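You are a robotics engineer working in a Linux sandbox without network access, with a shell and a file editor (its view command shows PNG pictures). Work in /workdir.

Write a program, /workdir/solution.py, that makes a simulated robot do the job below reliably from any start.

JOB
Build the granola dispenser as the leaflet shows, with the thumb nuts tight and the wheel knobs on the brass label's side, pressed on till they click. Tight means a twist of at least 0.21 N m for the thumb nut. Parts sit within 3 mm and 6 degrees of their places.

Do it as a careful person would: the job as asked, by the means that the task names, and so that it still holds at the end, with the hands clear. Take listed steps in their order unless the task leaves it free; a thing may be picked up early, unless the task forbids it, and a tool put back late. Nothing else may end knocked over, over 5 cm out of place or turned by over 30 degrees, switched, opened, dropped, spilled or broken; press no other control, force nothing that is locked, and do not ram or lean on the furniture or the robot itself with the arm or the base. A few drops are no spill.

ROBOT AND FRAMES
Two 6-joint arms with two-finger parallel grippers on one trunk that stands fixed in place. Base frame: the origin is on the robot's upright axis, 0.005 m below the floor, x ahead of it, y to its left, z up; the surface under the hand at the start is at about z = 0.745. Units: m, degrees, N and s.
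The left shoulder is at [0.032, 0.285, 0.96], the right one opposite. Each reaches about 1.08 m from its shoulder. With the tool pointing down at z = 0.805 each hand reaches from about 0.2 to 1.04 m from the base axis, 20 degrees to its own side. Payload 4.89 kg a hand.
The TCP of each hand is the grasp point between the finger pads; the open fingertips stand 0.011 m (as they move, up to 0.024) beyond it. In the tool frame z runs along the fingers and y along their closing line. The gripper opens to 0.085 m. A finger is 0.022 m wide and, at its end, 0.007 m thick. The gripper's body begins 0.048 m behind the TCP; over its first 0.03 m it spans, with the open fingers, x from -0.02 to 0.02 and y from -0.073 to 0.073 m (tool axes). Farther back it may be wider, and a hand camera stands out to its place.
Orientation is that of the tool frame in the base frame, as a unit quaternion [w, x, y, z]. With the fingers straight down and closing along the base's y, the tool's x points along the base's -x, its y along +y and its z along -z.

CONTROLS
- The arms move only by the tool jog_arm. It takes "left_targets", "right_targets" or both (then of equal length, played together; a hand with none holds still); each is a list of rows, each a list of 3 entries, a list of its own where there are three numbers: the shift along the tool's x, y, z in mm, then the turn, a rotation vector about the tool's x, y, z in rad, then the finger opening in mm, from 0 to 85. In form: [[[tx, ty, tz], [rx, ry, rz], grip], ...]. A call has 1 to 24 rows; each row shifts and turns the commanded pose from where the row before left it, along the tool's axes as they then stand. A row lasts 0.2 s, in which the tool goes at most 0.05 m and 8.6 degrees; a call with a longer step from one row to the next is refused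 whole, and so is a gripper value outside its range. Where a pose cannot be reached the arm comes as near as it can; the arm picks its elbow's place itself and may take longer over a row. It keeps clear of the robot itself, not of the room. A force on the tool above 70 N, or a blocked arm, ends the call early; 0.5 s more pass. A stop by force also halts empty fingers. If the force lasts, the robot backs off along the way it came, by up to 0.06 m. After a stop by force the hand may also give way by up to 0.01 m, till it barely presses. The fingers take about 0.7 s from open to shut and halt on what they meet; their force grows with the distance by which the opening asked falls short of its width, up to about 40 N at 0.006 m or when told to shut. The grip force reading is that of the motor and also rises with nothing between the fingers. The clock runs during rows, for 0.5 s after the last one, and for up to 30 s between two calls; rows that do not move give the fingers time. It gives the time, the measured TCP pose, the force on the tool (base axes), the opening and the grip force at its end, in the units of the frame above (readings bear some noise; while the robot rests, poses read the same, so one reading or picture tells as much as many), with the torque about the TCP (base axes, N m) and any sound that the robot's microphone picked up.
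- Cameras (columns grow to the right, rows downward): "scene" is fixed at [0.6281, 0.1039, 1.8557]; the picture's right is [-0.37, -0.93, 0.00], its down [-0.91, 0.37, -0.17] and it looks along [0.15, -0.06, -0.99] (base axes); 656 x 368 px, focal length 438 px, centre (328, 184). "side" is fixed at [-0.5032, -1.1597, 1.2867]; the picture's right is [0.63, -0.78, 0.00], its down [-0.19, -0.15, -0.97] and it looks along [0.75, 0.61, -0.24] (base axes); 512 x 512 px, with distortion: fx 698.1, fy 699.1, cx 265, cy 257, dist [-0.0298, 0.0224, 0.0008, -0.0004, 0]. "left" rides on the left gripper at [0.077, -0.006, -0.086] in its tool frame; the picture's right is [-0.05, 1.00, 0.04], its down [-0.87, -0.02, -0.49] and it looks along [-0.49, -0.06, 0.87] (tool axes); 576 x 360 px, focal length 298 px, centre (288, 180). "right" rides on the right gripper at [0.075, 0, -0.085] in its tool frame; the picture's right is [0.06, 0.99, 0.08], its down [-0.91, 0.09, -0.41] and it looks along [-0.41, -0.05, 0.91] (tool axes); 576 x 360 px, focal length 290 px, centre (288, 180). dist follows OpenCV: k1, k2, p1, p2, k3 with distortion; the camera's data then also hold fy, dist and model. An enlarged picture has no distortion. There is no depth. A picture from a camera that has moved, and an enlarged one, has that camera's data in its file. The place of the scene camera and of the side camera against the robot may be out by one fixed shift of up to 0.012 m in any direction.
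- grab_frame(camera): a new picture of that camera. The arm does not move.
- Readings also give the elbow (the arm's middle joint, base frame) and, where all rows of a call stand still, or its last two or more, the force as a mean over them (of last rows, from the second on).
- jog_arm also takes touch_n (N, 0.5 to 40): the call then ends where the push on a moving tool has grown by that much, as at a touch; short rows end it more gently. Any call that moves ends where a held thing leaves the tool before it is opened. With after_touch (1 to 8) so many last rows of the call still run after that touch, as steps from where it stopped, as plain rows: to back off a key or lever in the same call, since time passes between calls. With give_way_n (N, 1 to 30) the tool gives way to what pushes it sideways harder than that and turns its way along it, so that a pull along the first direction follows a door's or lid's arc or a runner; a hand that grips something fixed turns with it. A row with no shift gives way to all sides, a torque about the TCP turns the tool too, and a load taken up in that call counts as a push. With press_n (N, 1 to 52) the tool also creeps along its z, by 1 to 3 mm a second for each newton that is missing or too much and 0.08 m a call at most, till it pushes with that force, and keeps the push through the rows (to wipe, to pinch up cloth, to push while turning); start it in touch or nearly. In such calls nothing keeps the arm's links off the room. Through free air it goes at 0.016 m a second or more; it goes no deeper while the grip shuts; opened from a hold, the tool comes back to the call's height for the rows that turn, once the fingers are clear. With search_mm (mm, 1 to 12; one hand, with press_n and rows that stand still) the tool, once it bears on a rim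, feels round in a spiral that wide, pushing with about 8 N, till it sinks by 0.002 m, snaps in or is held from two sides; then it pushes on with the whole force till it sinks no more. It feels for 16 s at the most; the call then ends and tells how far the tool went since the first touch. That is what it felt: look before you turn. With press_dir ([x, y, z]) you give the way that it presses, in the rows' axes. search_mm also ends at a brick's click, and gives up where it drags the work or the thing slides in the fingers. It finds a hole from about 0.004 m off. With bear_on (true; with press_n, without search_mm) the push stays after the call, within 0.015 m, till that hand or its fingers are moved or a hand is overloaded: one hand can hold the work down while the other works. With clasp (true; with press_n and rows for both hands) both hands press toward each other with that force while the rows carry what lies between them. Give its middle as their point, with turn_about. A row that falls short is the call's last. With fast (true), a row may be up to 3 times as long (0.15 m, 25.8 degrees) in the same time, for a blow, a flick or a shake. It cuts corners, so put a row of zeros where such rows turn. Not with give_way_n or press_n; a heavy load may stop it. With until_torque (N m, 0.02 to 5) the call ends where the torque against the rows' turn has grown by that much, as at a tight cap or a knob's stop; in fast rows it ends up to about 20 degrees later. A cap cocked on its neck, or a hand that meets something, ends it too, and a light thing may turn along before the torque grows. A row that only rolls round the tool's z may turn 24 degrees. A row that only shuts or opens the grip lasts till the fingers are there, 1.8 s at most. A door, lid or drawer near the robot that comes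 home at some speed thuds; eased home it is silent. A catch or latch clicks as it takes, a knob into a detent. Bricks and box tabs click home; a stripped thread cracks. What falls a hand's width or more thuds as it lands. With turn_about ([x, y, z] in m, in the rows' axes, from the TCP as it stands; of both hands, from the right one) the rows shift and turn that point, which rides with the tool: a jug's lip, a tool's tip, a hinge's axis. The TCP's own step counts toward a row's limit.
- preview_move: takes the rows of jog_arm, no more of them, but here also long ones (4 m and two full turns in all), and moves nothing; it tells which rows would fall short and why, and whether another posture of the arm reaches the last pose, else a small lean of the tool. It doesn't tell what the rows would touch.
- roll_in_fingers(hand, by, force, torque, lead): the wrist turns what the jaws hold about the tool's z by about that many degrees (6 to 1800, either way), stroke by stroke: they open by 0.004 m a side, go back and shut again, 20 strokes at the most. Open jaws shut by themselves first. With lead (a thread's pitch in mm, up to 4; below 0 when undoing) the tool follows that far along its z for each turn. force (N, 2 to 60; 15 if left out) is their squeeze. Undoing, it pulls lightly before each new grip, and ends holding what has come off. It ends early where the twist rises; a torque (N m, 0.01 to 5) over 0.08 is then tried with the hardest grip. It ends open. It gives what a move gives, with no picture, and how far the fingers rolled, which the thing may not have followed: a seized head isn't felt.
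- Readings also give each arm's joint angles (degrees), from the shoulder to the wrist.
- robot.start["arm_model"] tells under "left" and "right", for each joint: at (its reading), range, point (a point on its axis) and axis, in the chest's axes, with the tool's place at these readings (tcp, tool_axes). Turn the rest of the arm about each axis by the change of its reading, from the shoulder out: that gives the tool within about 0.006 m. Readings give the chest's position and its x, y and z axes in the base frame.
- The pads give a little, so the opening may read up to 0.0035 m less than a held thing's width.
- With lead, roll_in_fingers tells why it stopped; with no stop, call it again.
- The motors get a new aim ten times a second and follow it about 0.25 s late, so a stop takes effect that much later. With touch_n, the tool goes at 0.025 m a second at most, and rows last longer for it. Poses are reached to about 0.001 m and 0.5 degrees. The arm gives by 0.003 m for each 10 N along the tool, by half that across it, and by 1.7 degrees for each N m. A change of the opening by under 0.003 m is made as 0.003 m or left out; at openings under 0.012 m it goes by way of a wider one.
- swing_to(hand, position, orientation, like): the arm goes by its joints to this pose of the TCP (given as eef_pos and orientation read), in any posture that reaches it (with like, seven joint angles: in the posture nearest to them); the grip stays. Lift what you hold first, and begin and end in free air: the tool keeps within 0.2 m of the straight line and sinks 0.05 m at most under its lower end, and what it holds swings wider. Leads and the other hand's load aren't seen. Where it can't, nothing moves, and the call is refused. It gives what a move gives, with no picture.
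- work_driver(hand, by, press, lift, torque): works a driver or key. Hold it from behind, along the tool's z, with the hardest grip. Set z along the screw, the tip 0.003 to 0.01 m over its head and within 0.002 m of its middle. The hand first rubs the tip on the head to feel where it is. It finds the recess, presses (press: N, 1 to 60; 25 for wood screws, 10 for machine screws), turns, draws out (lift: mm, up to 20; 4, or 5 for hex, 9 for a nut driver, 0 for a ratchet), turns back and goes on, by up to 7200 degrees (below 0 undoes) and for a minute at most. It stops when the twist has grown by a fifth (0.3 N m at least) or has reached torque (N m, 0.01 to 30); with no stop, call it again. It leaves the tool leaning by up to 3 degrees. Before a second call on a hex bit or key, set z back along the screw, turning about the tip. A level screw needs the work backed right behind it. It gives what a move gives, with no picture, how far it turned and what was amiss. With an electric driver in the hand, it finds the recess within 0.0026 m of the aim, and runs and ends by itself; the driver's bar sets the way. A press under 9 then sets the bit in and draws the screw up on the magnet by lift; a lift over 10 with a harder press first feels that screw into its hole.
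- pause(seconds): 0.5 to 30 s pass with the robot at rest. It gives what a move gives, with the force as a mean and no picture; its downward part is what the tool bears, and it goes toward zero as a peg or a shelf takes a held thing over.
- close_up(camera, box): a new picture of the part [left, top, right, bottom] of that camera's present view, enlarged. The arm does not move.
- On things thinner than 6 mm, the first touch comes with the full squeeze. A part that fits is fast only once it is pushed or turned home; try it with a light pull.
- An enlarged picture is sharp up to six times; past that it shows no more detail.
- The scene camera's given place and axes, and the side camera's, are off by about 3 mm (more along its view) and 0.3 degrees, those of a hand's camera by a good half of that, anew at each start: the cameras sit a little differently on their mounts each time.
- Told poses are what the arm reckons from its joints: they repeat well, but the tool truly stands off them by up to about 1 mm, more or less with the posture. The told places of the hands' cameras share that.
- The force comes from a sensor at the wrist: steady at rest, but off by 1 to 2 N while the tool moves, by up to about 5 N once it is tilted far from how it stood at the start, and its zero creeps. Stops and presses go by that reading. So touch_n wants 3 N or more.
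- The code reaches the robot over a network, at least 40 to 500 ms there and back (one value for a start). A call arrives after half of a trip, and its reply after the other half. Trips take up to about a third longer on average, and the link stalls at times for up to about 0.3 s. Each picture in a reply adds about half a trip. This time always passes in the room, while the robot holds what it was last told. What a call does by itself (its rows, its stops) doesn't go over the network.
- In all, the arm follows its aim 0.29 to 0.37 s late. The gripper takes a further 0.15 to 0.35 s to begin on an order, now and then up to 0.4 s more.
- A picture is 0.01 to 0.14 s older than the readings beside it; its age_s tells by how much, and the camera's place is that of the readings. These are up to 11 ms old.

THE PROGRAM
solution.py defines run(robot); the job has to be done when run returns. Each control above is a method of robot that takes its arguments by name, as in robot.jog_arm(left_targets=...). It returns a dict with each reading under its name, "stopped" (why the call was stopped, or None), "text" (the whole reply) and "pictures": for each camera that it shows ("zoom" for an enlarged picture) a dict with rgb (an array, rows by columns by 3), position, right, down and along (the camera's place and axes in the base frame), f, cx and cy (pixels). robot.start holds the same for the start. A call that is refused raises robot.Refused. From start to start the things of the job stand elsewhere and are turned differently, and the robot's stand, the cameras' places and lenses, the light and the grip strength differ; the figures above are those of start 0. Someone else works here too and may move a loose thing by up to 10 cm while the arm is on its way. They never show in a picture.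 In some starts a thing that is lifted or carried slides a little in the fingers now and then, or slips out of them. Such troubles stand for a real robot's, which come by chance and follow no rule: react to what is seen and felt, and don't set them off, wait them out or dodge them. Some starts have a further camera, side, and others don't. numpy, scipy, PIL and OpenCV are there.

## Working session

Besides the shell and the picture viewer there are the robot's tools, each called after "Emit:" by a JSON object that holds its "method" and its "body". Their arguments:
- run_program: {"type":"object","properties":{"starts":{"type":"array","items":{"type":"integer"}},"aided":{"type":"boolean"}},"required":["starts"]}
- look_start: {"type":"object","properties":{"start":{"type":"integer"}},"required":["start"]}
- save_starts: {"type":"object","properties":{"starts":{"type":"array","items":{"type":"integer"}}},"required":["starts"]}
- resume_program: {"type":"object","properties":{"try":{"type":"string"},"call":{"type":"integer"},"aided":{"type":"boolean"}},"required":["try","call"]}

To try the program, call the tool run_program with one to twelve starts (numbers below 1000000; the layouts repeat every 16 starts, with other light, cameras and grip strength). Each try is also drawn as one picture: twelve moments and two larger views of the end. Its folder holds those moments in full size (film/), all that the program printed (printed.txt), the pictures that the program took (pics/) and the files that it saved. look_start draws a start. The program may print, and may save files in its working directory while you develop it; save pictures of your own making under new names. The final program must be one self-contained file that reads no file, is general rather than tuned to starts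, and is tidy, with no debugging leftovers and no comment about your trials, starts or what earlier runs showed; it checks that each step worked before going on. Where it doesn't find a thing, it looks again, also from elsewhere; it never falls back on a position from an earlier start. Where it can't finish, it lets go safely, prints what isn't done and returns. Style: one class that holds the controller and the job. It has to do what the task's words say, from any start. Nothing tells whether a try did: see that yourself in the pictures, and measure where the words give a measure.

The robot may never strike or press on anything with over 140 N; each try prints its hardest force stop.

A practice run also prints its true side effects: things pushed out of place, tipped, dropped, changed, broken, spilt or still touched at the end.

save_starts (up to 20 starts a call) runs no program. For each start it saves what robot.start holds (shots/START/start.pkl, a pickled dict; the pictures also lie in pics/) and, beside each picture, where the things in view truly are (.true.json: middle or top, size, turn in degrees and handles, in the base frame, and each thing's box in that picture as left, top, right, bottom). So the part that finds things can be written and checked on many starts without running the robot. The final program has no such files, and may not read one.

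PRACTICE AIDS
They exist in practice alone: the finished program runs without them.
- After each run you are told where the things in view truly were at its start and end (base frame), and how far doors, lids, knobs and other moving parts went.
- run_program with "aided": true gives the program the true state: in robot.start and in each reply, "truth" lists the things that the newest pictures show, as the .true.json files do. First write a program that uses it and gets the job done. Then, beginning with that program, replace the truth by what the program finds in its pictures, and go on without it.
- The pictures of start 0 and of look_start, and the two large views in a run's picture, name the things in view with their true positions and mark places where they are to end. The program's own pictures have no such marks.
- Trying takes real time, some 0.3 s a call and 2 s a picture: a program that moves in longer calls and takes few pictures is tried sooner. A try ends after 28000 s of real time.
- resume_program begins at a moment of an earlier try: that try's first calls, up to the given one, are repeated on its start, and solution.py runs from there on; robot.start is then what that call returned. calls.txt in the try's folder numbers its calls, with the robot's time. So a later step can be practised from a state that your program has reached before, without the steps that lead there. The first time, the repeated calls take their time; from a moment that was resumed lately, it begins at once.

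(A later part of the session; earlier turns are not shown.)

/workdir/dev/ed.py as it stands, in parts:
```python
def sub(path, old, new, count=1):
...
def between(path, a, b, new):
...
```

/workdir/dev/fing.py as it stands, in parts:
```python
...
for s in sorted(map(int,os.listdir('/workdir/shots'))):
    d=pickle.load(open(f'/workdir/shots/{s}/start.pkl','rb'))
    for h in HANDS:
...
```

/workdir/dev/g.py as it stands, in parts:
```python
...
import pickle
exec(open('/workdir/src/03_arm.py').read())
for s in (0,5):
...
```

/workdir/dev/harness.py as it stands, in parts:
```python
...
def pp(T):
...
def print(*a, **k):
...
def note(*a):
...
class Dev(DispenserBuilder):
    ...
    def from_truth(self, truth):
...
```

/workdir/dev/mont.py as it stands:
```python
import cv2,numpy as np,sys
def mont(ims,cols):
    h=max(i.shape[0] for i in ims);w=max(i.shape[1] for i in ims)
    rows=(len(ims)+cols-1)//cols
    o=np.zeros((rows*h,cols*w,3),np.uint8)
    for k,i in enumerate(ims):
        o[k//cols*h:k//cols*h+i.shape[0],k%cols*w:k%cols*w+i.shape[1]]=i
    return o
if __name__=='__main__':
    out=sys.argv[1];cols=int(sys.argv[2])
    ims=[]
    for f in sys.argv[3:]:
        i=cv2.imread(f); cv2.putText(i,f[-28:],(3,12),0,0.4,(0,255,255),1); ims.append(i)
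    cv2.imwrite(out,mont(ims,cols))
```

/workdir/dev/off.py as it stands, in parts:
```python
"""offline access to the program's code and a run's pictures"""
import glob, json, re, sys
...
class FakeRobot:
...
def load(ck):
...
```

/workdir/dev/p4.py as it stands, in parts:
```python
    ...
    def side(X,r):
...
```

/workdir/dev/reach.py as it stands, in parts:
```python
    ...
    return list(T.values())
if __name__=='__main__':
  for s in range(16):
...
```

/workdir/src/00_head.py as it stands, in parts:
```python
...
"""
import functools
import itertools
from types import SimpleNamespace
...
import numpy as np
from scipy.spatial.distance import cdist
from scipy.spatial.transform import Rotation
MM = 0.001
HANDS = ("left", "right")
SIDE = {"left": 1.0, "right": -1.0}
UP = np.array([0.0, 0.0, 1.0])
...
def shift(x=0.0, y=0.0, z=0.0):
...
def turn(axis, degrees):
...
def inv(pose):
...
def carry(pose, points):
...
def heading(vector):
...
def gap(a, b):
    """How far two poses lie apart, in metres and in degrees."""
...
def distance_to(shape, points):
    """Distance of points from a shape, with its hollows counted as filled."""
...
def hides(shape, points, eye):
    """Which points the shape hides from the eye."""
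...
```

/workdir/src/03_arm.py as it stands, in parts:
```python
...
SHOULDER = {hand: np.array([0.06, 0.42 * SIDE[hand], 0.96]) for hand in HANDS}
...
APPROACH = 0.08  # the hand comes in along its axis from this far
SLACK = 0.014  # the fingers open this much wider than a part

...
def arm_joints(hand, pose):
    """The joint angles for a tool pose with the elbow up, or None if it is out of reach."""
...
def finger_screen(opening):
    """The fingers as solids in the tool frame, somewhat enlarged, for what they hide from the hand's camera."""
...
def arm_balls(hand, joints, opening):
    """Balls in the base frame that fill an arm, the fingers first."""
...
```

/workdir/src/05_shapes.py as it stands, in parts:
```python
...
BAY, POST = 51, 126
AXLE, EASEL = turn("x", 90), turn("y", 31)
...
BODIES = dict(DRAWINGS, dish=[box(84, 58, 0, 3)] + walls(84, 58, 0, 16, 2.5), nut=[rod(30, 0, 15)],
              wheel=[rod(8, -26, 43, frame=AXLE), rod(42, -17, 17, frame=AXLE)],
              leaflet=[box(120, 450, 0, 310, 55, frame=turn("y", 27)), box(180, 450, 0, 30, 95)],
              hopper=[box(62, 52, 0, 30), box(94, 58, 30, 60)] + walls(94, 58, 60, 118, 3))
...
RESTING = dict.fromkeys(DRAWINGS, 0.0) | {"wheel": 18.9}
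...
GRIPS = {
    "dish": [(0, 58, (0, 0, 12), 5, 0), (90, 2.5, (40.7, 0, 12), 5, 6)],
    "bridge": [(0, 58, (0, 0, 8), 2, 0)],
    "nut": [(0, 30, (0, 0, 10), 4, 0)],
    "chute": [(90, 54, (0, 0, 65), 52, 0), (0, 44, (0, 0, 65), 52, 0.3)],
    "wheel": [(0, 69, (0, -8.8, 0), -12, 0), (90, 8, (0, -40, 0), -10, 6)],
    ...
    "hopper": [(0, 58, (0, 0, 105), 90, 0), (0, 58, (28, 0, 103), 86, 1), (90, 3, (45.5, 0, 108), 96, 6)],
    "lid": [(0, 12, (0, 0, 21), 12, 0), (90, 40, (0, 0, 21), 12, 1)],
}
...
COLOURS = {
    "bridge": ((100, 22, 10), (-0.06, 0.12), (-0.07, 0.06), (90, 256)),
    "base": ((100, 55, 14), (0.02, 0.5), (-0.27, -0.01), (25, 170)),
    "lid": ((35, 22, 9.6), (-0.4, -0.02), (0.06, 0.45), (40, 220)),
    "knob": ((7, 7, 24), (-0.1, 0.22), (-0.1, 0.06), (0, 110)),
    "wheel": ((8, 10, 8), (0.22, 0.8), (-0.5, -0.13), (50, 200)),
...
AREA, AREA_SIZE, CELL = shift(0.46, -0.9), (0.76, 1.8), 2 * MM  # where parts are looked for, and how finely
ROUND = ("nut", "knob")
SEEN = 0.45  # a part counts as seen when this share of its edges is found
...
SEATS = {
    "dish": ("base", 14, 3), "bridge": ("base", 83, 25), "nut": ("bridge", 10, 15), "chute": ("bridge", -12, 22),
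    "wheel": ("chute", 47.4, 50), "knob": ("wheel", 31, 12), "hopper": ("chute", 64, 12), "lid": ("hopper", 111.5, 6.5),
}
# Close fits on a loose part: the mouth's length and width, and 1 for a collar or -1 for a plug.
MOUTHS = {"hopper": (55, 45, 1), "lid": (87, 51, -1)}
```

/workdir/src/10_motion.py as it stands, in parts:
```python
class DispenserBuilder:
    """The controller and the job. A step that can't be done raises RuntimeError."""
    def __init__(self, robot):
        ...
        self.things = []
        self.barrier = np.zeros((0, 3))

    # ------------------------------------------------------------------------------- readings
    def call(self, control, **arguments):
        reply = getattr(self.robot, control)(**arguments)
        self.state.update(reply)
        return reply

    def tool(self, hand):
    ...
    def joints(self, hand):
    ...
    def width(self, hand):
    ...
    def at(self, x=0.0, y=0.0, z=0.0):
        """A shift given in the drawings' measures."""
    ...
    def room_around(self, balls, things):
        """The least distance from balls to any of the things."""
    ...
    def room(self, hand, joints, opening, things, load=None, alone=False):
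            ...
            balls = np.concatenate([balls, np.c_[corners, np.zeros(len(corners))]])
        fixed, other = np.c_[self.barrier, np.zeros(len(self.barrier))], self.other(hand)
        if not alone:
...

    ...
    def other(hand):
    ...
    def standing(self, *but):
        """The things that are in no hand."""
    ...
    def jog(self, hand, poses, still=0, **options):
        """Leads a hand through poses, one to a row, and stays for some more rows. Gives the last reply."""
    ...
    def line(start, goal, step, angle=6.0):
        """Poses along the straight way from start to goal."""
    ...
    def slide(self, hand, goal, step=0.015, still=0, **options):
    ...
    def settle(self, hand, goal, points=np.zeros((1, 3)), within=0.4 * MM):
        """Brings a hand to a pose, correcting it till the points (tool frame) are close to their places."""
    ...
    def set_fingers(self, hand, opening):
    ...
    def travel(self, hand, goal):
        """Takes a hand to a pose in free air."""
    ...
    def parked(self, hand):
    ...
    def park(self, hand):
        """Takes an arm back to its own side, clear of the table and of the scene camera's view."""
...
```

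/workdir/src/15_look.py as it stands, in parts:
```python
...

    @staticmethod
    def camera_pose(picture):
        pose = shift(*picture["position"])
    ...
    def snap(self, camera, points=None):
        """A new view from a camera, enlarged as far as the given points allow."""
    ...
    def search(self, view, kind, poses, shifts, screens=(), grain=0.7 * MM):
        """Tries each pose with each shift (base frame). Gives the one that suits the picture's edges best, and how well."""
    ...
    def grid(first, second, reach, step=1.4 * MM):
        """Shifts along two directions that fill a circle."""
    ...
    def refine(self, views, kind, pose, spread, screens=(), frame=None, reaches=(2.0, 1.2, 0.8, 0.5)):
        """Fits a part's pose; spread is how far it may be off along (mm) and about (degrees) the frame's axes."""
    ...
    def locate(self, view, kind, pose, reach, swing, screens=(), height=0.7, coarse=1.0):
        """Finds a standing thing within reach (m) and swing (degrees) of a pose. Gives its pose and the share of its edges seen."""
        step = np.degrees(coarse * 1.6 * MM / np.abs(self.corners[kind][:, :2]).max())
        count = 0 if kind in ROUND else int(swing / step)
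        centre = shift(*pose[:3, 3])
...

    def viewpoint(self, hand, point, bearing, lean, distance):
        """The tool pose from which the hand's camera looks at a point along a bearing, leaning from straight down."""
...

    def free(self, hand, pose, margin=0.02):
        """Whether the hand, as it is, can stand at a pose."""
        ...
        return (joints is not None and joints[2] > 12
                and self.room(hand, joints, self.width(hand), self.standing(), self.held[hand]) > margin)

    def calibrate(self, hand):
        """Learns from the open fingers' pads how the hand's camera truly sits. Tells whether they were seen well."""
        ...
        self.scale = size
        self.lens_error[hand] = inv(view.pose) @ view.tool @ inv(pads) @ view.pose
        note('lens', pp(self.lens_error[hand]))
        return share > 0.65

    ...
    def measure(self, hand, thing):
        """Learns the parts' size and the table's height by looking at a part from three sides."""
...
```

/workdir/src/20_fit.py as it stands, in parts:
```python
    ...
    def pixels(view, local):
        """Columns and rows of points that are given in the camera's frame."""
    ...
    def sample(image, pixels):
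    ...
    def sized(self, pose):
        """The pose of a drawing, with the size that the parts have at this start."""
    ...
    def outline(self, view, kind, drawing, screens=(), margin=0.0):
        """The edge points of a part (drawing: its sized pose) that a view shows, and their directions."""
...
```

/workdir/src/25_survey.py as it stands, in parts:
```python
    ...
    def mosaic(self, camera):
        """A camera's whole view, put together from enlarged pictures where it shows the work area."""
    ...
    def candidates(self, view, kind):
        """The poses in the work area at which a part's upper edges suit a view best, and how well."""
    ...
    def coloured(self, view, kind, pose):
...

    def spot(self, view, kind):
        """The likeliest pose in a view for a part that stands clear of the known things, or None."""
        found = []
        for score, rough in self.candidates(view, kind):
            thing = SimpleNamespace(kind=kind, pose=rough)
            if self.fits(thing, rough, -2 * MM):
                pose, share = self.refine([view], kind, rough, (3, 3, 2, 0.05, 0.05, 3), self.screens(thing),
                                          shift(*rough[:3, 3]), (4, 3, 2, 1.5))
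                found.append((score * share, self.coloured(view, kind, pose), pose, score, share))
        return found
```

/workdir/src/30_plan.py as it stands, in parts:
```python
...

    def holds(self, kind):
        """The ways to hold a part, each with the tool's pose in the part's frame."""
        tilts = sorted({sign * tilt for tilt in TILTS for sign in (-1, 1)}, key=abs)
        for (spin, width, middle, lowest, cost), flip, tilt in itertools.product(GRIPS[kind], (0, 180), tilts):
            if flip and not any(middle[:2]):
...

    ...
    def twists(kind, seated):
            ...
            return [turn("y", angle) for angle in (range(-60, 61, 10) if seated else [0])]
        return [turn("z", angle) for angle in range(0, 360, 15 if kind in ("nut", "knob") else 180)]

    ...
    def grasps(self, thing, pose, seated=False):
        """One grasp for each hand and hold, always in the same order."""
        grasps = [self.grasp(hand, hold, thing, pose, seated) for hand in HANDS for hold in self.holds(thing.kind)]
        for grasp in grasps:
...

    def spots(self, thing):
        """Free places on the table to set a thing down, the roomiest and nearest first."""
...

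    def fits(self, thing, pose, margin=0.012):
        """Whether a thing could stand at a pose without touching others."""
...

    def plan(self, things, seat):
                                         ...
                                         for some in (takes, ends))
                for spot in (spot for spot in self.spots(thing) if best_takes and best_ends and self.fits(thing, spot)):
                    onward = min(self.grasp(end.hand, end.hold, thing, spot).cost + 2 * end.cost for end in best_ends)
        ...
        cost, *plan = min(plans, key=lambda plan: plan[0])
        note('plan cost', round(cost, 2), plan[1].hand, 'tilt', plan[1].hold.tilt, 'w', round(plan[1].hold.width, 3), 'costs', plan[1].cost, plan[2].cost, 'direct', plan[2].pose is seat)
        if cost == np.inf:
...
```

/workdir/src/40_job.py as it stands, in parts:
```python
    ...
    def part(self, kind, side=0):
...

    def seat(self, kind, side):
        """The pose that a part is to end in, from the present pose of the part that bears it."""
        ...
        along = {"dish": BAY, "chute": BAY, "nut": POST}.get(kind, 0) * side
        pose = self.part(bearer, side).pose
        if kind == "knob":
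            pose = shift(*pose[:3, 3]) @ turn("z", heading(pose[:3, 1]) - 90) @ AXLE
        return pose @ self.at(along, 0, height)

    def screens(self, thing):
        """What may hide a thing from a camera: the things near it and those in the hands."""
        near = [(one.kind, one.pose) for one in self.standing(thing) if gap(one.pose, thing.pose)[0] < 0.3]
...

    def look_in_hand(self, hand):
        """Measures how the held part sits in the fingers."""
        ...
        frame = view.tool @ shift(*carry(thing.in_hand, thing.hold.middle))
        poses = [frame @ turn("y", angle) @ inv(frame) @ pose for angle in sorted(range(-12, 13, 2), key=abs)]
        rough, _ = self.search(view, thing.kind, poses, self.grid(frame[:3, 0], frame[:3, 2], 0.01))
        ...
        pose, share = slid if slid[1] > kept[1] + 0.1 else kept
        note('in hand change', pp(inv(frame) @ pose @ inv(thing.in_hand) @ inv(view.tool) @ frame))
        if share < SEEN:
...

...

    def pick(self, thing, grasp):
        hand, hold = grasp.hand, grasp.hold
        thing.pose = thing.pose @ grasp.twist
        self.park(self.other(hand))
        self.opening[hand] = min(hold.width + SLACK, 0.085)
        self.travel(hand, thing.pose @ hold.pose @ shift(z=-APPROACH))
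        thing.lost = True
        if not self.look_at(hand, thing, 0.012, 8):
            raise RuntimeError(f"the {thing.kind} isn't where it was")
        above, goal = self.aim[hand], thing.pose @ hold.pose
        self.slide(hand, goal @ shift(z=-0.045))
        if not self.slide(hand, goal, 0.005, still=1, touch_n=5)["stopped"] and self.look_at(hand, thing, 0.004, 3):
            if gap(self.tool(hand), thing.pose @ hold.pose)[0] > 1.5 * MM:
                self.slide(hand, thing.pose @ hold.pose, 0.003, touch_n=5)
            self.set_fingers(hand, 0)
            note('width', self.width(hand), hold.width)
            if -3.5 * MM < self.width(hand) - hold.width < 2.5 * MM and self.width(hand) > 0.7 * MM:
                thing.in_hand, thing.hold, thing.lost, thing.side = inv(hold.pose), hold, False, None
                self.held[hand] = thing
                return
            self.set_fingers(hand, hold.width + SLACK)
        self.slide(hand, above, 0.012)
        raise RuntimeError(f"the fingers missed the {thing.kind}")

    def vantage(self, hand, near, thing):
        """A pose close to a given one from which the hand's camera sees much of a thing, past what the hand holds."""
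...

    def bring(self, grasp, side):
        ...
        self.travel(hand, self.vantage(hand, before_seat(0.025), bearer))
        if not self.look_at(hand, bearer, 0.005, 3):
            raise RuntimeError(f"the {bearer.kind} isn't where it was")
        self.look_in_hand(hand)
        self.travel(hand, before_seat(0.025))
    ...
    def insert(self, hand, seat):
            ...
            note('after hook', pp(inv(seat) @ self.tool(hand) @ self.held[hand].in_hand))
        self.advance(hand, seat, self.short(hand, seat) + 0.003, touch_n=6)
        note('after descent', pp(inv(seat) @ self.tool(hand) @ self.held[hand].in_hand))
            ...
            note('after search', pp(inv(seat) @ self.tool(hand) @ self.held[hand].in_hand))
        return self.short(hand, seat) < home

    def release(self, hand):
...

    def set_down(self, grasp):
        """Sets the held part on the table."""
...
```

```bash
cd /workdir && python3 - <<'EOF'
import sys; sys.path.insert(0,'dev')
from ed import *
sub('src/00_head.py','import functools\n','')
sub('src/00_head.py','from scipy.spatial.distance','from scipy.spatial import ConvexHull\nfrom scipy.spatial.distance')
between('src/25_survey.py','    def spot(self',None,'''    def spot(self, view, kind):
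        """The likeliest pose in a view for a part that stands clear of the known things, and how likely it is."""
        found = [(None, 0.0)]
        for score, rough in self.candidates(view, kind):
            thing = SimpleNamespace(kind=kind, pose=rough)
            for flip in (0, 180)[:1 + (kind == "wheel")] if self.fits(thing, rough, -2 * MM) else ():
                pose, share = self.refine([view], kind, rough @ turn("z", flip), (3, 3, 2, 0.05, 0.05, 3),
                                          self.screens(thing), shift(*rough[:3, 3]), (4, 3, 2, 1.5))
                found.append((pose, score * share * self.coloured(view, kind, pose)))
                pose[2, 3] = rough[2, 3]
        return max(found, key=lambda one: one[1])

    def find(self, view, thing):
        """Looks for a lost thing in a view: on the dispenser if it was there, and else anywhere on the table."""
        if thing.kind == "leaflet":
            thing.pose, share = self.locate(view, "leaflet", shift(1.05, 0.25, self.table), 0.55, 35, height=3, coarse=6)
            thing.lost = share < 0.25
            return
        if thing.side is not None and thing.pose is not None:
            reach, swing, coarse = (0.14, 45, 2.5) if thing.kind == "base" else (0.005, 3, 1.5)
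            pose, share = self.locate(view, thing.kind, thing.pose, reach, swing, self.screens(thing), coarse=coarse)
            thing.lost = share < 0.6
            if thing.kind == "base" and not thing.lost:
                self.follow(pose @ inv(thing.pose))
        if thing.lost:
            pose, merit = self.spot(view, thing.kind)
            note('spot', thing.kind, round(merit, 2))
            if merit > SPOTTED and thing.kind == "base" and thing.pose is not None:
                self.follow(pose @ turn("z", 180 * (pose[:3, 0] @ thing.pose[:3, 0] < 0)) @ inv(thing.pose))
            elif merit > SPOTTED:
                thing.pose, thing.side = pose, 0 if thing.kind == "base" else None
            thing.lost = merit <= SPOTTED

    def overviews(self):
        """Views of the table: from the scene camera, and then from the hands' cameras at several places."""
        for hand in HANDS:
            self.park(hand)
        yield self.mosaic("scene")
        for (x, y, lean), hand in itertools.product(OVERVIEWS, HANDS):
            pose = self.viewpoint(hand, np.array([x, y * SIDE[hand], self.table]), 0, lean, 0.5)
            self.park(self.other(hand))
            if self.free(hand, pose):
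                self.travel(hand, pose)
                yield self.mosaic(hand)

    def find_lost(self):
        """Looks for all lost things, from as many places as that takes."""
        for view in self.overviews() if any(thing.lost for thing in self.things) else ():
            for thing in self.things:
                if thing.lost:
                    self.find(view, thing)
            if not any(thing.lost for thing in self.things):
                return
        for thing in self.things:
            if thing.lost:
                raise RuntimeError(f"a {thing.kind} is nowhere to be seen")

    def survey(self):
        """Finds all things, their size and the table's height."""
        for hand in HANDS:
            calibrated = self.calibrate(hand)
            self.park(hand)
            if not calibrated:
                self.calibrate(hand)
        view, merits = self.mosaic("scene"), {}
        self.things = []
        for self.scale in (0.935, 0.957, 0.98, 1.0):
            merits[self.scale] = self.spot(view, "bridge")[1]
        self.scale = max(merits, key=merits.get)
        self.things = [SimpleNamespace(kind=kind, pose=None, side=None, lost=True, in_hand=None, hold=None)
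                       for kind in ("leaflet", *COLOURS) for _ in range(1 if kind in ("leaflet", "base", "bridge") else 2)]
        for thing in self.things:
            self.find(view, thing)
        self.find_lost()
        bridge = self.loose("bridge")[0]
        self.measure(HANDS[int(bridge.pose[1, 3] < 0)], bridge)
        seen, share = self.locate(view, "bridge", bridge.pose, 0.025, 2, height=10, coarse=2)
        if share > 0.6:
            self.lens_error["scene"] = inv(view.told) @ shift(*(bridge.pose - seen)[:3, 3]) @ view.pose
        note('scene error', pp(self.lens_error["scene"]), self.scale, self.table)
        for thing in self.things:
            thing.pose, thing.lost = (thing.pose, False) if thing is bridge else (None, True)
        self.find_lost()
        outlines = [carry(self.sized(thing.pose), self.corners[thing.kind]) for thing in self.things if thing.kind != "leaflet"]
        self.bounds = ConvexHull(np.concatenate(outlines)[:, :2]).equations
        return True

    def label_contrast(self, face):
        """How much brighter the middle of one of the base's long sides is than the rest; None if it can't be seen."""
        base = self.part("base")
        strip = np.array([(x, -70.2, z) for x in range(-70, 71, 2) for z in (5, 7, 9)]) * MM
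        points = carry(self.sized(base.pose @ face), strip)
        for lean, aside, hand in itertools.product((45, 35, 25), (0, 25, -25, 50, -50), sorted(HANDS, key=self.parked)):
            pose = self.viewpoint(hand, points.mean(0), heading((base.pose @ face)[:3, 1]) + aside, lean, 0.28)
            eye = (pose @ self.mount[hand])[:3, 3]
            hidden = any(hides(shape, carry(inv(at), points), carry(inv(at), eye)).any() for shape, at in self.screens(base))
            if not hidden and self.free(hand, pose, 0.03, alone=True):
                self.park(self.other(hand))
                self.travel(hand, pose)
                self.confirm(hand, base, 0.012, 3)
                points = carry(self.sized(base.pose @ face), strip)
                view = self.snap(hand, points)
                red = self.sample(view.image, self.pixels(view, carry(inv(view.pose), points)))[:, 0]
                along = np.abs(strip[:, 0]) / MM
                return np.median(red[along < 38]) / np.median(red[along > 44])
        return None

    def read_label(self):
        """Turns the base's frame so that the brass label lies on its -y side."""
        base = self.part("base")
        near, far = sorted((np.eye(4), turn("z", 180)), key=lambda face: -(base.pose @ face)[0, 1])
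        here = self.label_contrast(near)
        there = self.label_contrast(far) if here is None or here < 1.5 else 1.0
        note('label', here, there)
        if here is None and there is None:
            raise RuntimeError("the brass label can't be seen")
        base.pose = base.pose @ (near if (here or 1.3) > (there or 1.3) else far)
        return True
''')
sub('src/05_shapes.py','''ROUND = (''','''OVERVIEWS = ((0.78, 0.25, 15), (0.75, 0.55, 15), (0.62, 0.2, 0), (0.95, 0.15, 25), (0.95, 0.5, 25))  # x, y and lean
SPOTTED = 0.25  # the least merit of a part that is found anew
ROUND = (''')
sub('src/05_shapes.py','''    "lid": [(0, 12,''','''    "click": [(0, 75, (0, -15.5, 11), 6, 0), (0, 81, (0, -13.5, 0), -8, 0)],  # on a chute's back and its knob's face
    "lid": [(0, 12,''')
sub('src/15_look.py','pose, margin=0.02):','pose, margin=0.02, alone=False):')
sub('src/15_look.py','self.standing(), self.held[hand]) > margin)','self.standing(), self.held[hand], alone) > margin)')
sub('src/15_look.py','''        self.lens_error[hand] = inv(view.pose) @ view.tool @ inv(pads) @ view.pose
''','''        if share > 0.65:
            self.lens_error[hand] = inv(view.pose) @ view.tool @ inv(pads) @ view.pose
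''')
sub('src/10_motion.py','''        self.barrier = np.zeros((0, 3))
''','''        self.bounds = None
        self.snaps = 0
''')
sub('src/10_motion.py','''        self.state.update(reply)
''','''        self.state.update(reply)
        self.snaps += any(sound in line for line in reply["text"].splitlines() if "heard" in line for sound in ("snap", "click"))
''')
between('src/10_motion.py','        fixed, other = np.c_','    @staticmethod\n    def other','''        least, other = self.room_around(balls, things), self.other(hand)
        if not alone:
            fixed = arm_balls(other, self.joints(other), self.width(other))
            least = min(least, (cdist(balls[:, :3], fixed[:, :3]) - balls[:, 3:] - fixed[:, 3]).min())
        return least

''')
between('src/30_plan.py','    def spots(self','    def fits','''    def inland(self, points):
        """How far points lie inside the stretch of the table that the parts were laid out on."""
        return -(points[..., :2] @ self.bounds[:, :2].T + self.bounds[:, 2]).max(-1)

    def spots(self, thing):
        """Free poses on the table to set a thing down at, chosen among the roomiest and nearest places."""
        points = np.mgrid[0.5:1:0.02, -0.7:0.7:0.02, self.table:self.table:1j].reshape(3, -1).T
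        points = points[self.inland(points) > 0.035]
        room = np.min([distance_to(BODIES[one.kind], carry(inv(self.sized(one.pose)), points + height * UP))
                       for one in self.standing(thing) for height in (0.005, 0.07)], axis=0)
        merit = np.minimum(room, 0.11) - 0.1 * np.linalg.norm(points[:, :2] - [0.62, 0], axis=1)
        chosen = []
        for point in points[np.argsort(-merit)]:
            if len(chosen) < 8 and all(np.linalg.norm(point - other) > 0.08 for other in chosen):
                chosen.append(point)
        poses = [shift(*point) @ turn("z", angle) @ self.at(z=RESTING[thing.kind]) for point in chosen
                 for angle in range(0, 1 if thing.kind in ROUND else 360 if thing.kind == "wheel" else 180, 20)]
        return [pose for pose in poses if self.fits(thing, pose)]

''')
sub('src/30_plan.py','''for spot in (spot for spot in self.spots(thing) if best_takes and best_ends and self.fits(thing, spot)):''','''for spot in self.spots(thing) if best_takes and best_ends else ():''')
sub('src/30_plan.py','kind in ("nut", "knob")','kind in ROUND')
open('src/30_plan.py','a').write('''
    def strain(self, pose):
        """How far out of easy reach the work on the nuts and knobs lies when the base stands at a pose."""
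        points = carry(self.sized(pose), np.array([(POST, 0, 0), (-POST, 0, 0), (BAY, -185, 0), (-BAY, -185, 0)]) * MM)
        return max(0.0, cdist(points[:, :2], [SHOULDER[hand][:2] for hand in HANDS]).min(1).max() - EASY_REACH)

    def plan_draw(self):
        """The grasp on the bridge and the shortest slide that bring the dispenser within reach."""
        base, bridge = self.part("base"), self.part("bridge")
        others = [thing for thing in self.standing() if thing.side is None]
        takes = sorted((one for one in self.grasps(bridge, bridge.pose) if one.cost < np.inf), key=lambda one: one.cost)
        centre = shift(*base.pose[:3, 3])
        moves = [(np.linalg.norm(way) + abs(angle) / 500, shift(*way) @ centre @ turn("z", angle) @ inv(centre))
                 for way in self.grid(*np.eye(3)[:2], 0.3, 0.015) for angle in range(-90, 91, 10)]
        for _, move in sorted(moves, key=lambda one: one[0] + 6 * self.strain(one[1] @ base.pose)):
            sweep = (carry(self.sized(pose), self.corners["base"]) for pose in self.line(base.pose, move @ base.pose, 0.02)[::-1])
            if all(self.inland(corners).min() > -0.02 and self.room_around(np.pad(corners, ((0, 0), (0, 1))), others) > 0.01
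                   for corners in sweep):
                for take in takes:
                    if self.effort(take.hand, move @ bridge.pose @ take.twist @ take.hold.pose, 0.075, others) < np.inf:
                        return take, move
        raise RuntimeError("the dispenser can't be brought within reach")
''')
sub('src/03_arm.py','SLACK = 0.014','EASY_REACH = 0.87  # from the shoulder, with the fingers straight down\nSLACK = 0.014')

sub('src/40_job.py','''    def seat(self''','''    def loose(self, kind):
        return [thing for thing in self.things if thing.kind == kind and thing.side is None]

    def follow(self, move):
        """Notes that the dispenser has moved, with all that is on it."""
        for thing in self.things:
            if thing.side is not None:
                thing.pose = move @ thing.pose

    def seat(self''')
sub('src/40_job.py','''    def look_in_hand(self''','''    def confirm(self, hand, thing, reach, swing):
        """Corrects a thing's pose, or gives it up as lost; with a part of the dispenser, the base may have moved."""
        if not self.look_at(hand, thing, reach, swing):
            thing.lost = True
            self.part("base").lost = thing.side is not None
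            raise RuntimeError(f"the {thing.kind} isn't where it was")

    def look_in_hand(self''')
between('src/40_job.py','        poses = [frame @ turn("y", angle)','        note(\'in hand change','''        pitch = 0 if thing.kind == "knob" else 12
        poses = [frame @ turn("y", angle) @ inv(frame) @ pose for angle in sorted(range(-pitch, pitch + 1, 2), key=abs)]
        rough, _ = self.search(view, thing.kind, poses, self.grid(frame[:3, 0], frame[:3, 2], 0.01))
        spread = (3, 0.4, 3, 0.7, 3 if pitch else 0.5, 0.7)
        kept = self.refine([view], thing.kind, pose, spread, frame=frame, reaches=(1.0, 0.8, 0.5))
        slid = self.refine([view], thing.kind, rough, spread, frame=frame)
        pose, share = slid if slid[1] > kept[1] + 0.1 else kept
''')
between('src/40_job.py','    def pick(self','    def vantage','''    def pick(self, thing, grasp):
        """Shuts the fingers on a thing."""
        hand, hold = grasp.hand, grasp.hold
        thing.pose = thing.pose @ grasp.twist
        self.park(self.other(hand))
        self.opening[hand] = min(hold.width + SLACK, 0.085)
        self.travel(hand, thing.pose @ hold.pose @ shift(z=-APPROACH))
        self.confirm(hand, thing, 0.012, 8)
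        goal = thing.pose @ hold.pose
        self.slide(hand, goal @ shift(z=-0.045))
        if not self.slide(hand, goal, 0.005, still=1, touch_n=5)["stopped"] and self.look_at(hand, thing, 0.004, 3):
            if gap(self.tool(hand), thing.pose @ hold.pose)[0] > 1.5 * MM:
                self.slide(hand, thing.pose @ hold.pose, 0.003, touch_n=5)
            self.set_fingers(hand, 0)
            note('width', self.width(hand), hold.width)
            if -3.5 * MM < self.width(hand) - hold.width < 2.5 * MM and self.width(hand) > 0.7 * MM:
                thing.in_hand, thing.hold, self.held[hand] = inv(hold.pose), hold, thing
                return
            self.set_fingers(hand, hold.width + SLACK)
        thing.lost = True
        self.slide(hand, goal @ shift(z=-APPROACH), 0.012)
        raise RuntimeError(f"the fingers missed the {thing.kind}")

''')
sub('src/40_job.py','''        if not self.look_at(hand, bearer, 0.005, 3):
            raise RuntimeError(f"the {bearer.kind} isn't where it was")
''','''        self.confirm(hand, bearer, 0.008, 3)
''')
sub('src/40_job.py','''self.short(hand, seat) + 0.003, touch_n=6)''','''self.short(hand, seat) + 0.005, touch_n=6)''')
sub('src/40_job.py','''        return self.short(hand, seat) < home
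''','''        return -4 * MM < self.short(hand, seat) < home

    def thread(self, hand, seat, entered):
        """Feels for the pin that the held part goes over, with light touches. Tells whether it has gone over it."""
        before = self.aim[hand]
        for aside, bearing in [(0, 0)] + [(1.3, bearing) for bearing in (90, 270, 30, 210, 150, 330)]:
            self.settle(hand, shift(*(seat @ turn("z", bearing))[:3, 0] * aside * MM) @ before)
            touched = self.advance(hand, seat, self.short(hand, seat) + 0.006, touch_n=4)["stopped"]
            note('thread', aside, bearing, pp(inv(seat) @ self.tool(hand) @ self.held[hand].in_hand))
            if self.short(hand, seat) < entered:
                return bool(touched)
            self.advance(hand, seat, -0.004)
        return False

    def slip_on(self, hand, seat):
        """Pushes the held knob over its axle as far as it goes lightly."""
        done = self.thread(hand, seat, 3.5 * MM)
        self.advance(hand, seat, -0.001)
        return done

    def screw_on(self, hand, seat):
        """Starts the held nut on its stud and turns it till it is tight. Tells whether it is."""
        if not self.thread(hand, seat, 10.5 * MM):
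            return False
        for _ in range(5):
            reply = self.roll(hand, 1800, lead=PITCH, torque=TORQUE)
            note('rolled', self.short(hand, seat))
            if reply["stopped"] or self.short(hand, seat) < -3 * MM:
                break
        if "torque asked" in reply["text"] and self.short(hand, seat) < 3 * MM:
            return True
        self.roll(hand, -1800, lead=-PITCH, torque=2 * TORQUE)
        self.set_fingers(hand, 0)
        return False

    def roll(self, hand, degrees, **options):
        reply = self.call("roll_in_fingers", hand=hand, by=degrees, **options)
        self.aim[hand], self.opening[hand] = self.tool(hand), self.width(hand)
        return reply
''')
between('src/40_job.py','    def set_down(self',None,'''    def set_down(self, hand, pose):
        """Sets the held part on the table."""
        thing, level = self.held[hand], shift(*pose[:3, 3])
        self.travel(hand, shift(z=0.025) @ pose @ inv(thing.in_hand))
        self.advance(hand, level, 0.04, touch_n=4)
        self.release(hand)
        thing.pose = pose

    def put_in(self, grasp, side):
        """Puts the held part into its seat, and sees that it stays there."""
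        hand, thing = grasp.hand, self.held[grasp.hand]
        for _ in range(3):
            seat = self.bring(grasp, side)
            if {"nut": self.screw_on, "knob": self.slip_on}.get(thing.kind, self.insert)(hand, seat):
                break
            self.advance(hand, seat, self.short(hand, seat) - SEATS[thing.kind][2] * MM - 0.025)
        else:
            raise RuntimeError(f"the {thing.kind} doesn't go in")
        thing.side = side
        self.release(hand)
        self.confirm(hand, thing, 0.004, 3)
        note('result', pp(inv(seat) @ thing.pose))

    # -------------------------------------------------------------------------------- the job
    # Each step tells whether it is finished; it is begun anew till it is.

    def add(self, kind, side):
        """Adds a part to the dispenser, or first moves it to where it can be held better."""
        if self.part(kind, side) is None:
            seat = self.seat(kind, side)
            thing, take, leave = self.plan(self.loose(kind), seat)
            self.pick(thing, take)
            if leave.pose is seat:
                self.put_in(leave, side)
            else:
                self.set_down(leave.hand, leave.pose @ leave.twist)
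        return self.part(kind, side) is not None

    def draw_near(self):
        """Slides the dispenser by its bridge plate to where both nuts and both knobs can be reached."""
        base, bridge = self.part("base"), self.part("bridge")
        if self.strain(base.pose) > 0.015:
            take, move = self.plan_draw()
            hand, goal = take.hand, move @ bridge.pose @ take.twist @ take.hold.pose
            note('draw', pp(inv(base.pose) @ move @ base.pose), self.strain(base.pose), self.strain(move @ base.pose), take.hold.tilt)
            self.pick(bridge, take)
            before, self.held[hand] = self.tool(hand), None
            self.jog(hand, self.line(self.aim[hand], shift(z=before[2, 3] - goal[2, 3]) @ goal, 0.005, 2), still=1, touch_n=25)
            self.follow(self.level(self.tool(hand) @ inv(before) @ base.pose, base.pose[2, 3]) @ inv(base.pose))
            self.set_fingers(hand, take.hold.width + SLACK)
            self.back_off(hand)
            self.confirm(hand, base, 0.008, 3)
        return True

    @staticmethod
    def level(pose, height):
        """A pose set upright, at a height."""
        return shift(*pose[:2, 3], height) @ turn("z", heading(pose[:3, 1]) - 90)

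    def click(self, side):
        """Squeezes a knob home with one hand, against its chute's back or else against the axle's other end."""
        chute, knob = self.part("chute", side), self.part("knob", side)
        for grip in GRIPS["click"]:
            middle = self.level(self.seat("wheel", side), self.part("wheel", side).pose[2, 3])
            things = self.standing(knob, self.part("wheel", side))
            hand, hold = min(itertools.product(HANDS, self.holds([grip])), key=lambda one: self.parked(one[0])
                             + self.effort(one[0], middle @ one[1].pose, 0.085, things))
            self.park(self.other(hand))
            self.opening[hand] = 0.085
            self.travel(hand, middle @ hold.pose @ shift(z=-APPROACH))
            self.confirm(hand, chute, 0.008, 3)
            goal, snaps = self.seat("wheel", side) @ hold.pose, self.snaps
            self.settle(hand, goal @ shift(z=-0.04))
            home = False
            if not self.slide(hand, goal, 0.004, touch_n=4)["stopped"]:
                self.opening[hand] = 0.055
                self.jog(hand, [], still=5)
                note('squeeze', self.width(hand), hold.width, self.snaps - snaps)
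                home = self.snaps > snaps or -5 * MM < self.width(hand) - hold.width < 0
                self.set_fingers(hand, 0.085)
            self.back_off(hand)
            if home:
                return True
        knob.lost = True
        raise RuntimeError("the knob doesn't click")

    def fit_knob(self, side):
        return self.add("knob", side) and self.click(side)

    def empty_hands(self):
        """Puts what a hand still holds back where it was taken."""
        for hand, thing in self.held.items():
            if thing is not None:
                self.set_down(hand, thing.pose)

    def attempt(self, step, *arguments):
        """Does a step. After a mishap it empties the hands, looks for what is lost and begins anew."""
        for _ in range(7):
            try:
                self.empty_hands()
                self.find_lost()
                if step(*arguments):
                    return True
            except (RuntimeError, self.robot.Refused) as trouble:
                print(f"Trying again: {trouble}.")
        return False

    def clear_off(self):
        """Lets go of everything and takes both arms away from the work."""
        for step in (self.empty_hands, lambda: self.park("left"), lambda: self.park("right")):
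            try:
                step()
            except (RuntimeError, self.robot.Refused) as trouble:
                print(f"Not clear of the work: {trouble}.")

    def steps(self):
        """The leaflet's steps in their order, each with its name, method and arguments."""
        def pair(kind):
            return [(f"{kind} {number}", self.add, kind, side) for number, side in ((1, -1), (2, 1))]

        return [("finding the parts", self.survey), ("finding the label", self.read_label), *pair("dish"),
                ("bridge", self.add, "bridge", 0), ("drawing the base near", self.draw_near),
                *pair("nut"), *pair("chute"), *pair("wheel"),
                ("knob 1", self.fit_knob, -1), ("knob 2", self.fit_knob, 1), *pair("hopper"), *pair("lid")]

    def build(self):
        left = self.steps()
        while left and self.attempt(*left[0][1:]):
            del left[0]
        self.clear_off()
        print("Not done: " + ", ".join(step[0] for step in left) + "." if left else "The dispenser is built.")
''')
sub('src/30_plan.py','def holds(self, kind):','def holds(self, grips):')
sub('src/30_plan.py','itertools.product(GRIPS[kind],','itertools.product(grips,')
sub('src/30_plan.py','self.holds(thing.kind)','self.holds(GRIPS[thing.kind])')
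sub('src/05_shapes.py','# Close fits','PITCH, TORQUE = 1.25, 0.33  # the studs\' thread (mm), and the twist (N m) that the nuts are given\n# Close fits')
between('src/40_job.py','        pose = self.part(bearer, side).pose','        return pose @ self.at(along','''        pose = self.part(bearer, side).pose
        pose = self.level(pose, pose[2, 3])
        if pose[:3, 1] @ self.part("base").pose[:3, 1] < 0:
            pose = pose @ turn("z", 180)
        if kind == "knob":
            pose = pose @ AXLE
''')
EOF
python3 - <<'EOF'
exec(open('/workdir/dev/off.py').read())
strip = np.array([(x, -70.2, z) for x in range(-70, 71, 2) for z in (5, 7, 9)]) * MM
for run in sorted(glob.glob('runs/021_*')):
    d,V=survey(run); base=d.part('base'); o=[]
    for k in (0,1):
        if f'face{k}' not in V: o.append(None); continue
        v=V[f'face{k}']; P,sh=d.locate(v,'base',base.pose,0.004,1); face=P@turn('z',180*k)
        red=d.sample(v.image,d.pixels(v,carry(inv(v.pose)@d.sized(face),strip)))[:,0]; a=np.abs(strip[:,0])/MM
        o.append(round(float(np.median(red[a<38])/np.median(red[a>44])),2))
    print(run[14:],o,end='; ')
EOF
```

```text
0 [2.15, 0.99]; 1 [2.1, None]; 10 [2.12, None]; 13 [1.52, 1.0]; 19 [1.92, 0.66]; 2 [None, 0.99]; 30 [1.99, 1.06]; 5 [2.14, 0.92]; 6 [2.05, 0.94]; 7 [2.02, 0.98]; 8 [2.09, 1.03]; 9 [1.9, 0.98]; 
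```

```bash
cd /workdir && cat > dev/kin.py <<'EOF'
exec(open('/workdir/dev/off.py').read())
from reach import things
cv2.setNumThreads(1)
OUT=[]
def note(*a):
    if a[0]=='plan cost': OUT.append(f"{a[2][0]}{a[4]}:{a[1]:.1f}{'' if a[-1] else 'S'}")
    if a[0]=='draw': OUT.append('DRAW '+a[1]+' %.3f>%.3f t%d'%a[2:])
def print(*a,**k): OUT.append('!!'+' '.join(map(str,a)))
class Kin(DispenserBuilder):
    def __init__(self,s):
        st=pickle.load(open(f'shots/{s}/start.pkl','rb')); r=FakeRobot(); r.start=st; r.Refused=KeyboardInterrupt
        self.P={}; self.J={}; self.W={h:0.085 for h in HANDS}; self.state=st
        for h in HANDS: self.P[h]=DispenserBuilder.tool(self,h); self.J[h]=DispenserBuilder.joints(self,h)
        super().__init__(r); self.from_truth(things(s)); self.rows=0; self.want=0
        self.bounds=ConvexHull(np.concatenate([carry(self.sized(t.pose),self.corners[t.kind]) for t in self.things])[:,:2]).equations
        L=SimpleNamespace(kind='leaflet',pose=None,side=None,lost=True); self.find(self.view('scene',st['pictures']['scene']),L); self.things.append(L); L.lost=False
    def tool(self,h): return self.P[h]
    def joints(self,h): return self.J[h]
    def width(self,h): return self.W[h]
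    def jog(self,h,poses,still=0,**o):
        for p in poses:
            j=arm_joints(h,p); self.rows+=1
            if j is None:
                if 'IK' not in OUT[-1:]: OUT.append('IK')
            else: self.J[h]=j
            self.P[h]=self.aim[h]=p
        self.W[h]=self.opening[h] or self.want
        if self.opening[h]==0.055: self.snaps+=1
        return dict(stopped=None,text='')
    def pick(self,t,g): self.want=g.hold.width; super().pick(t,g)
    def look_at(self,h,t,*a):
        lens=self.lenses[h]
        v=SimpleNamespace(pose=self.tool(h)@self.mount[h],f=lens['f'],centre=np.array([lens['cx'],lens['cy']]),size=np.array([576,360]),screens=[(finger_screen(self.width(h)),self.tool(h))])
        n=len(self.outline(v,t.kind,self.sized(t.pose),self.screens(t))[0])
        if n<45: OUT.append(f'({t.kind} {n}pts)')
        return True
    def look_in_hand(self,h): pass
    def insert(self,h,seat): self.advance(h,seat,self.short(h,seat)); return True
    slip_on=insert
    def screw_on(self,h,seat):
        self.insert(h,seat); j=self.J[h].copy(); m=1
        for a in range(-170,171,20):
            j[5]=a; b=arm_balls(h,j,0.04)[32:]; m=min(m,self.room_around(b,self.standing()))
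        if m<0.03: OUT.append('sweep %.3f'%m)
        return True
    def set_down(self,h,pose):
        t=self.held[h]; self.travel(h,shift(z=0.025)@pose@inv(t.in_hand)); self.advance(h,shift(),0.025); self.release(h); t.pose=pose
if __name__=='__main__':
  for s in eval(sys.argv[1]):
    k=Kin(s); t0=time.time(); OUT.clear()
    for h in HANDS: k.park(h)
    for st in k.steps()[2:]:
        if not st[0].endswith('2'): OUT.append('|'+st[0][:4])
        try:
            for _ in range(4):
                if st[1](*st[2:]): break
            else: OUT.append('LOOP'); break
        except RuntimeError as e: OUT.append('FAIL '+str(e)); break
    builtins.print(s,' '.join(OUT),'rows',k.rows,'t',round(time.time()-t0),flush=True)
EOF
export OMP_NUM_THREADS=1; (timeout 570 python3 dev/kin.py "range(0,16,2)" > /tmp/k0 2>&1 & timeout 570 python3 dev/kin.py "range(1,16,2)" > /tmp/k1 2>&1; wait); cat /tmp/k0 /tmp/k1
```

```text
0 |dish r-10:1.6 r0:0.5 |brid r0:0.4 |draw DRAW [94.6 54.5 0.0 | 0.00 0.00 10.00] 0.103>0.000 t0 |nut  r0:2.0 l0:3.1 |chut l-30:1.8 l-45:4.8 |whee l0:0.6 l0:0.4 |knob l60:3.3 r60:4.9 |hopp r0:0.4 l-45:6.2 |lid  r-20:7.2 r-20:6.7 rows 1456 t 17
2 |dish l0:1.8 l0:0.7 |brid l10:2.0 |draw DRAW [29.2 131.0 0.0 | 0.00 0.00 70.00] 0.193>0.000 t10 |nut  l0:4.0 l-20:4.2S l0:1.8 |chut l0:0.5 l-30:1.8 |whee l0:0.2 l10:0.7 |knob l-45:3.9 l-45:3.4 |hopp l0:0.5 r0:3.0S l0:1.5 |lid  l-10:5.7 r-20:12.2S r-30:6.0 rows 1643 t 27
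4 |dish r0:1.8 r0:0.8 |brid r0:0.8 |draw |nut  r0:3.5 l0:4.2S r0:2.9 |chut r0:0.3 l-20:3.3S r0:1.4 |whee r-20:0.9 r0:0.8 |knob r60:2.8 r60:2.8 |hopp r-10:1.1 r45:17.6S r0:0.6 |lid  r-20:5.1 r-30:8.4 rows 1692 t 25
6 |dish l-20:5.1 r-20:2.1 |brid r-30:1.7 |draw DRAW [184.8 -62.3 0.0 | 0.00 0.00 0.00] 0.192>0.000 t-30 |nut  l0:3.1 l0:1.8 |chut l0:0.7 r0:1.6 |whee r0:0.6 l0:1.5 |knob l-45:3.5 r60:6.7 |hopp l0:1.3 r-30:10.3S r-10:0.7 |lid  r-20:6.7 l10:7.0 rows 1719 t 22
8 |dish l0:1.8 r-20:2.6 |brid l0:1.8 |draw DRAW [-0.0 0.0 0.0 | 0.00 0.00 -10.00] 0.017>0.000 t0 |nut  l0:2.0 l0:4.9S r0:3.2 |chut r-20:0.7 l-10:1.7 |whee l0:0.7 l-10:1.0 |knob r60:4.2 r60:3.0 |hopp l-10:1.9 r-30:3.5 |lid  r-20:5.5 r-20:5.6 rows 1661 t 21
10 |dish r-10:1.9 r0:0.7 |brid r-10:0.8 |draw |nut  l0:3.1 r0:3.1 |chut l-10:2.5 r-45:5.2 |whee r0:0.9 r10:0.8 |knob r60:3.0 r-45:4.0 |hopp l-20:2.5 r-45:8.4 |lid  r-30:6.2 l45:11.6 rows 1611 t 17
12 |dish r0:1.4 r0:0.2 |brid r10:0.5 |draw DRAW [-29.7 -4.2 0.0 | 0.00 0.00 0.00] 0.026>0.000 t0 |nut  r0:1.9 r0:2.0 |chut r0:0.6 l-30:3.6 |whee l0:0.5 r0:1.5 |knob r60:3.3 r-45:3.9 |hopp r0:0.3 l-30:4.2 (chute 0pts) |lid  r20:6.9 l0:inf FAIL no arm can bring a lid to its place rows 1364 t 17
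14 |dish l-10:3.2 r0:3.2S l-20:1.9 |brid l-10:0.4 |draw DRAW [149.8 16.5 0.0 | 0.00 0.00 0.00] 0.144>0.000 t-10 |nut  l0:1.6 r0:2.8 |chut r-20:1.2 l0:1.8 |whee l0:0.3 r0:2.1 |knob l60:4.7 l-45:3.5 |hopp l0:0.2 r-30:10.7S r-20:1.2 |lid  r-30:6.0 l20:6.8 rows 1807 t 19
1 |dish r-20:2.4 l45:11.8 IK |brid r-10:1.9 |draw DRAW [-6.7 -32.9 0.0 | 0.00 0.00 10.00] 0.056>0.001 t-10 |nut  l0:3.4 r0:2.8 |chut r-10:0.5 l-30:3.7 |whee l0:0.9 r0:2.0 |knob r60:2.9 r60:3.2 |hopp l-38:4.2 r-45:8.3 |lid  r-20:5.1 l-30:6.8 rows 1719 t 19
3 |dish r-20:2.0 r-10:0.4 |brid r-10:0.4 |draw DRAW [-150.0 0.0 0.0 | 0.00 0.00 0.00] 0.140>0.000 t-10 |nut  r0:1.6 r-10:3.7S r0:1.5 |chut r-10:0.7 r0:0.7 |whee r0:0.2 r30:1.0 |knob r-45:3.4 r-45:3.5 |hopp r-10:0.2 r-10:0.3 |lid  r20:5.4 l10:11.2S r20:6.5 rows 1469 t 21
5 |dish l0:2.1 r-20:14.4S l-10:1.8 |brid l0:0.5 |draw DRAW [0.3 -33.5 0.0 | 0.00 0.00 0.00] 0.029>0.000 t0 |nut  l0:1.6 r0:2.8 |chut r-10:0.3 r-20:2.6 |whee r0:0.9 l0:1.9 |knob l60:3.4 r60:4.0 |hopp l0:1.7 r45:6.0S l-20:2.1 |lid  l-20:5.2 r-20:6.1 rows 1846 t 25
7 |dish l0:1.8 r-20:2.5 |brid l0:1.8 |draw |nut  l0:1.8 l0:2.5 |chut l0:0.3 r-38:3.6 |whee l0:2.0 r0:2.9 |knob r60:3.0 r60:3.0 |hopp l0:1.8 r-45:7.1 |lid  l-20:6.5 l0:inf FAIL no arm can bring a lid to its place rows 1487 t 18
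9 |dish l-20:1.9 r-10:3.3S l-20:1.9 |brid l-10:0.5 |draw DRAW [146.7 -31.2 0.0 | 0.00 0.00 -0.00] 0.150>0.000 t-10 |nut  l0:1.6 r0:4.0S l0:2.8 |chut l-10:0.7 l-10:0.9 |whee l0:0.4 l-30:9.4S l0:0.3 |knob l-45:3.5 l-45:3.5 |hopp l0:0.3 l-10:0.5 |lid  l-10:5.5 l20:5.4 rows 1651 t 23
11 |dish l10:2.0 r0:2.1 |brid r-20:1.3 |draw |nut  l0:2.8 r0:2.9 |chut l-10:1.8 l-38:7.7S l0:0.4 |whee l0:0.6 l0:0.7 |knob l60:2.8 l60:3.2 |hopp l0:0.7 r-20:2.4 |lid  r-30:5.8 l-38:7.7 rows 1639 t 19
13 |dish l0:1.4 l-10:0.6 |brid l-10:0.5 |draw DRAW [-129.1 39.5 0.0 | 0.00 0.00 -10.00] 0.160>0.006 t-10 |nut  l0:1.8 r0:4.5S l0:3.3 |chut l0:0.6 r-52:6.8S r-20:1.3 |whee l0:1.8 r-30:9.8S r0:0.8 |knob r60:3.3 l60:5.0 |hopp l0:0.4 r-30:2.7 |lid  r-20:5.8 l-20:7.0 rows 1855 t 22
15 |dish r0:1.8 r20:1.4 |brid r0:0.7 |draw |nut  l0:2.7 r0:2.8 |chut l-10:1.5 l0:inf FAIL no arm can bring a chute to its place rows 578 t 7
```

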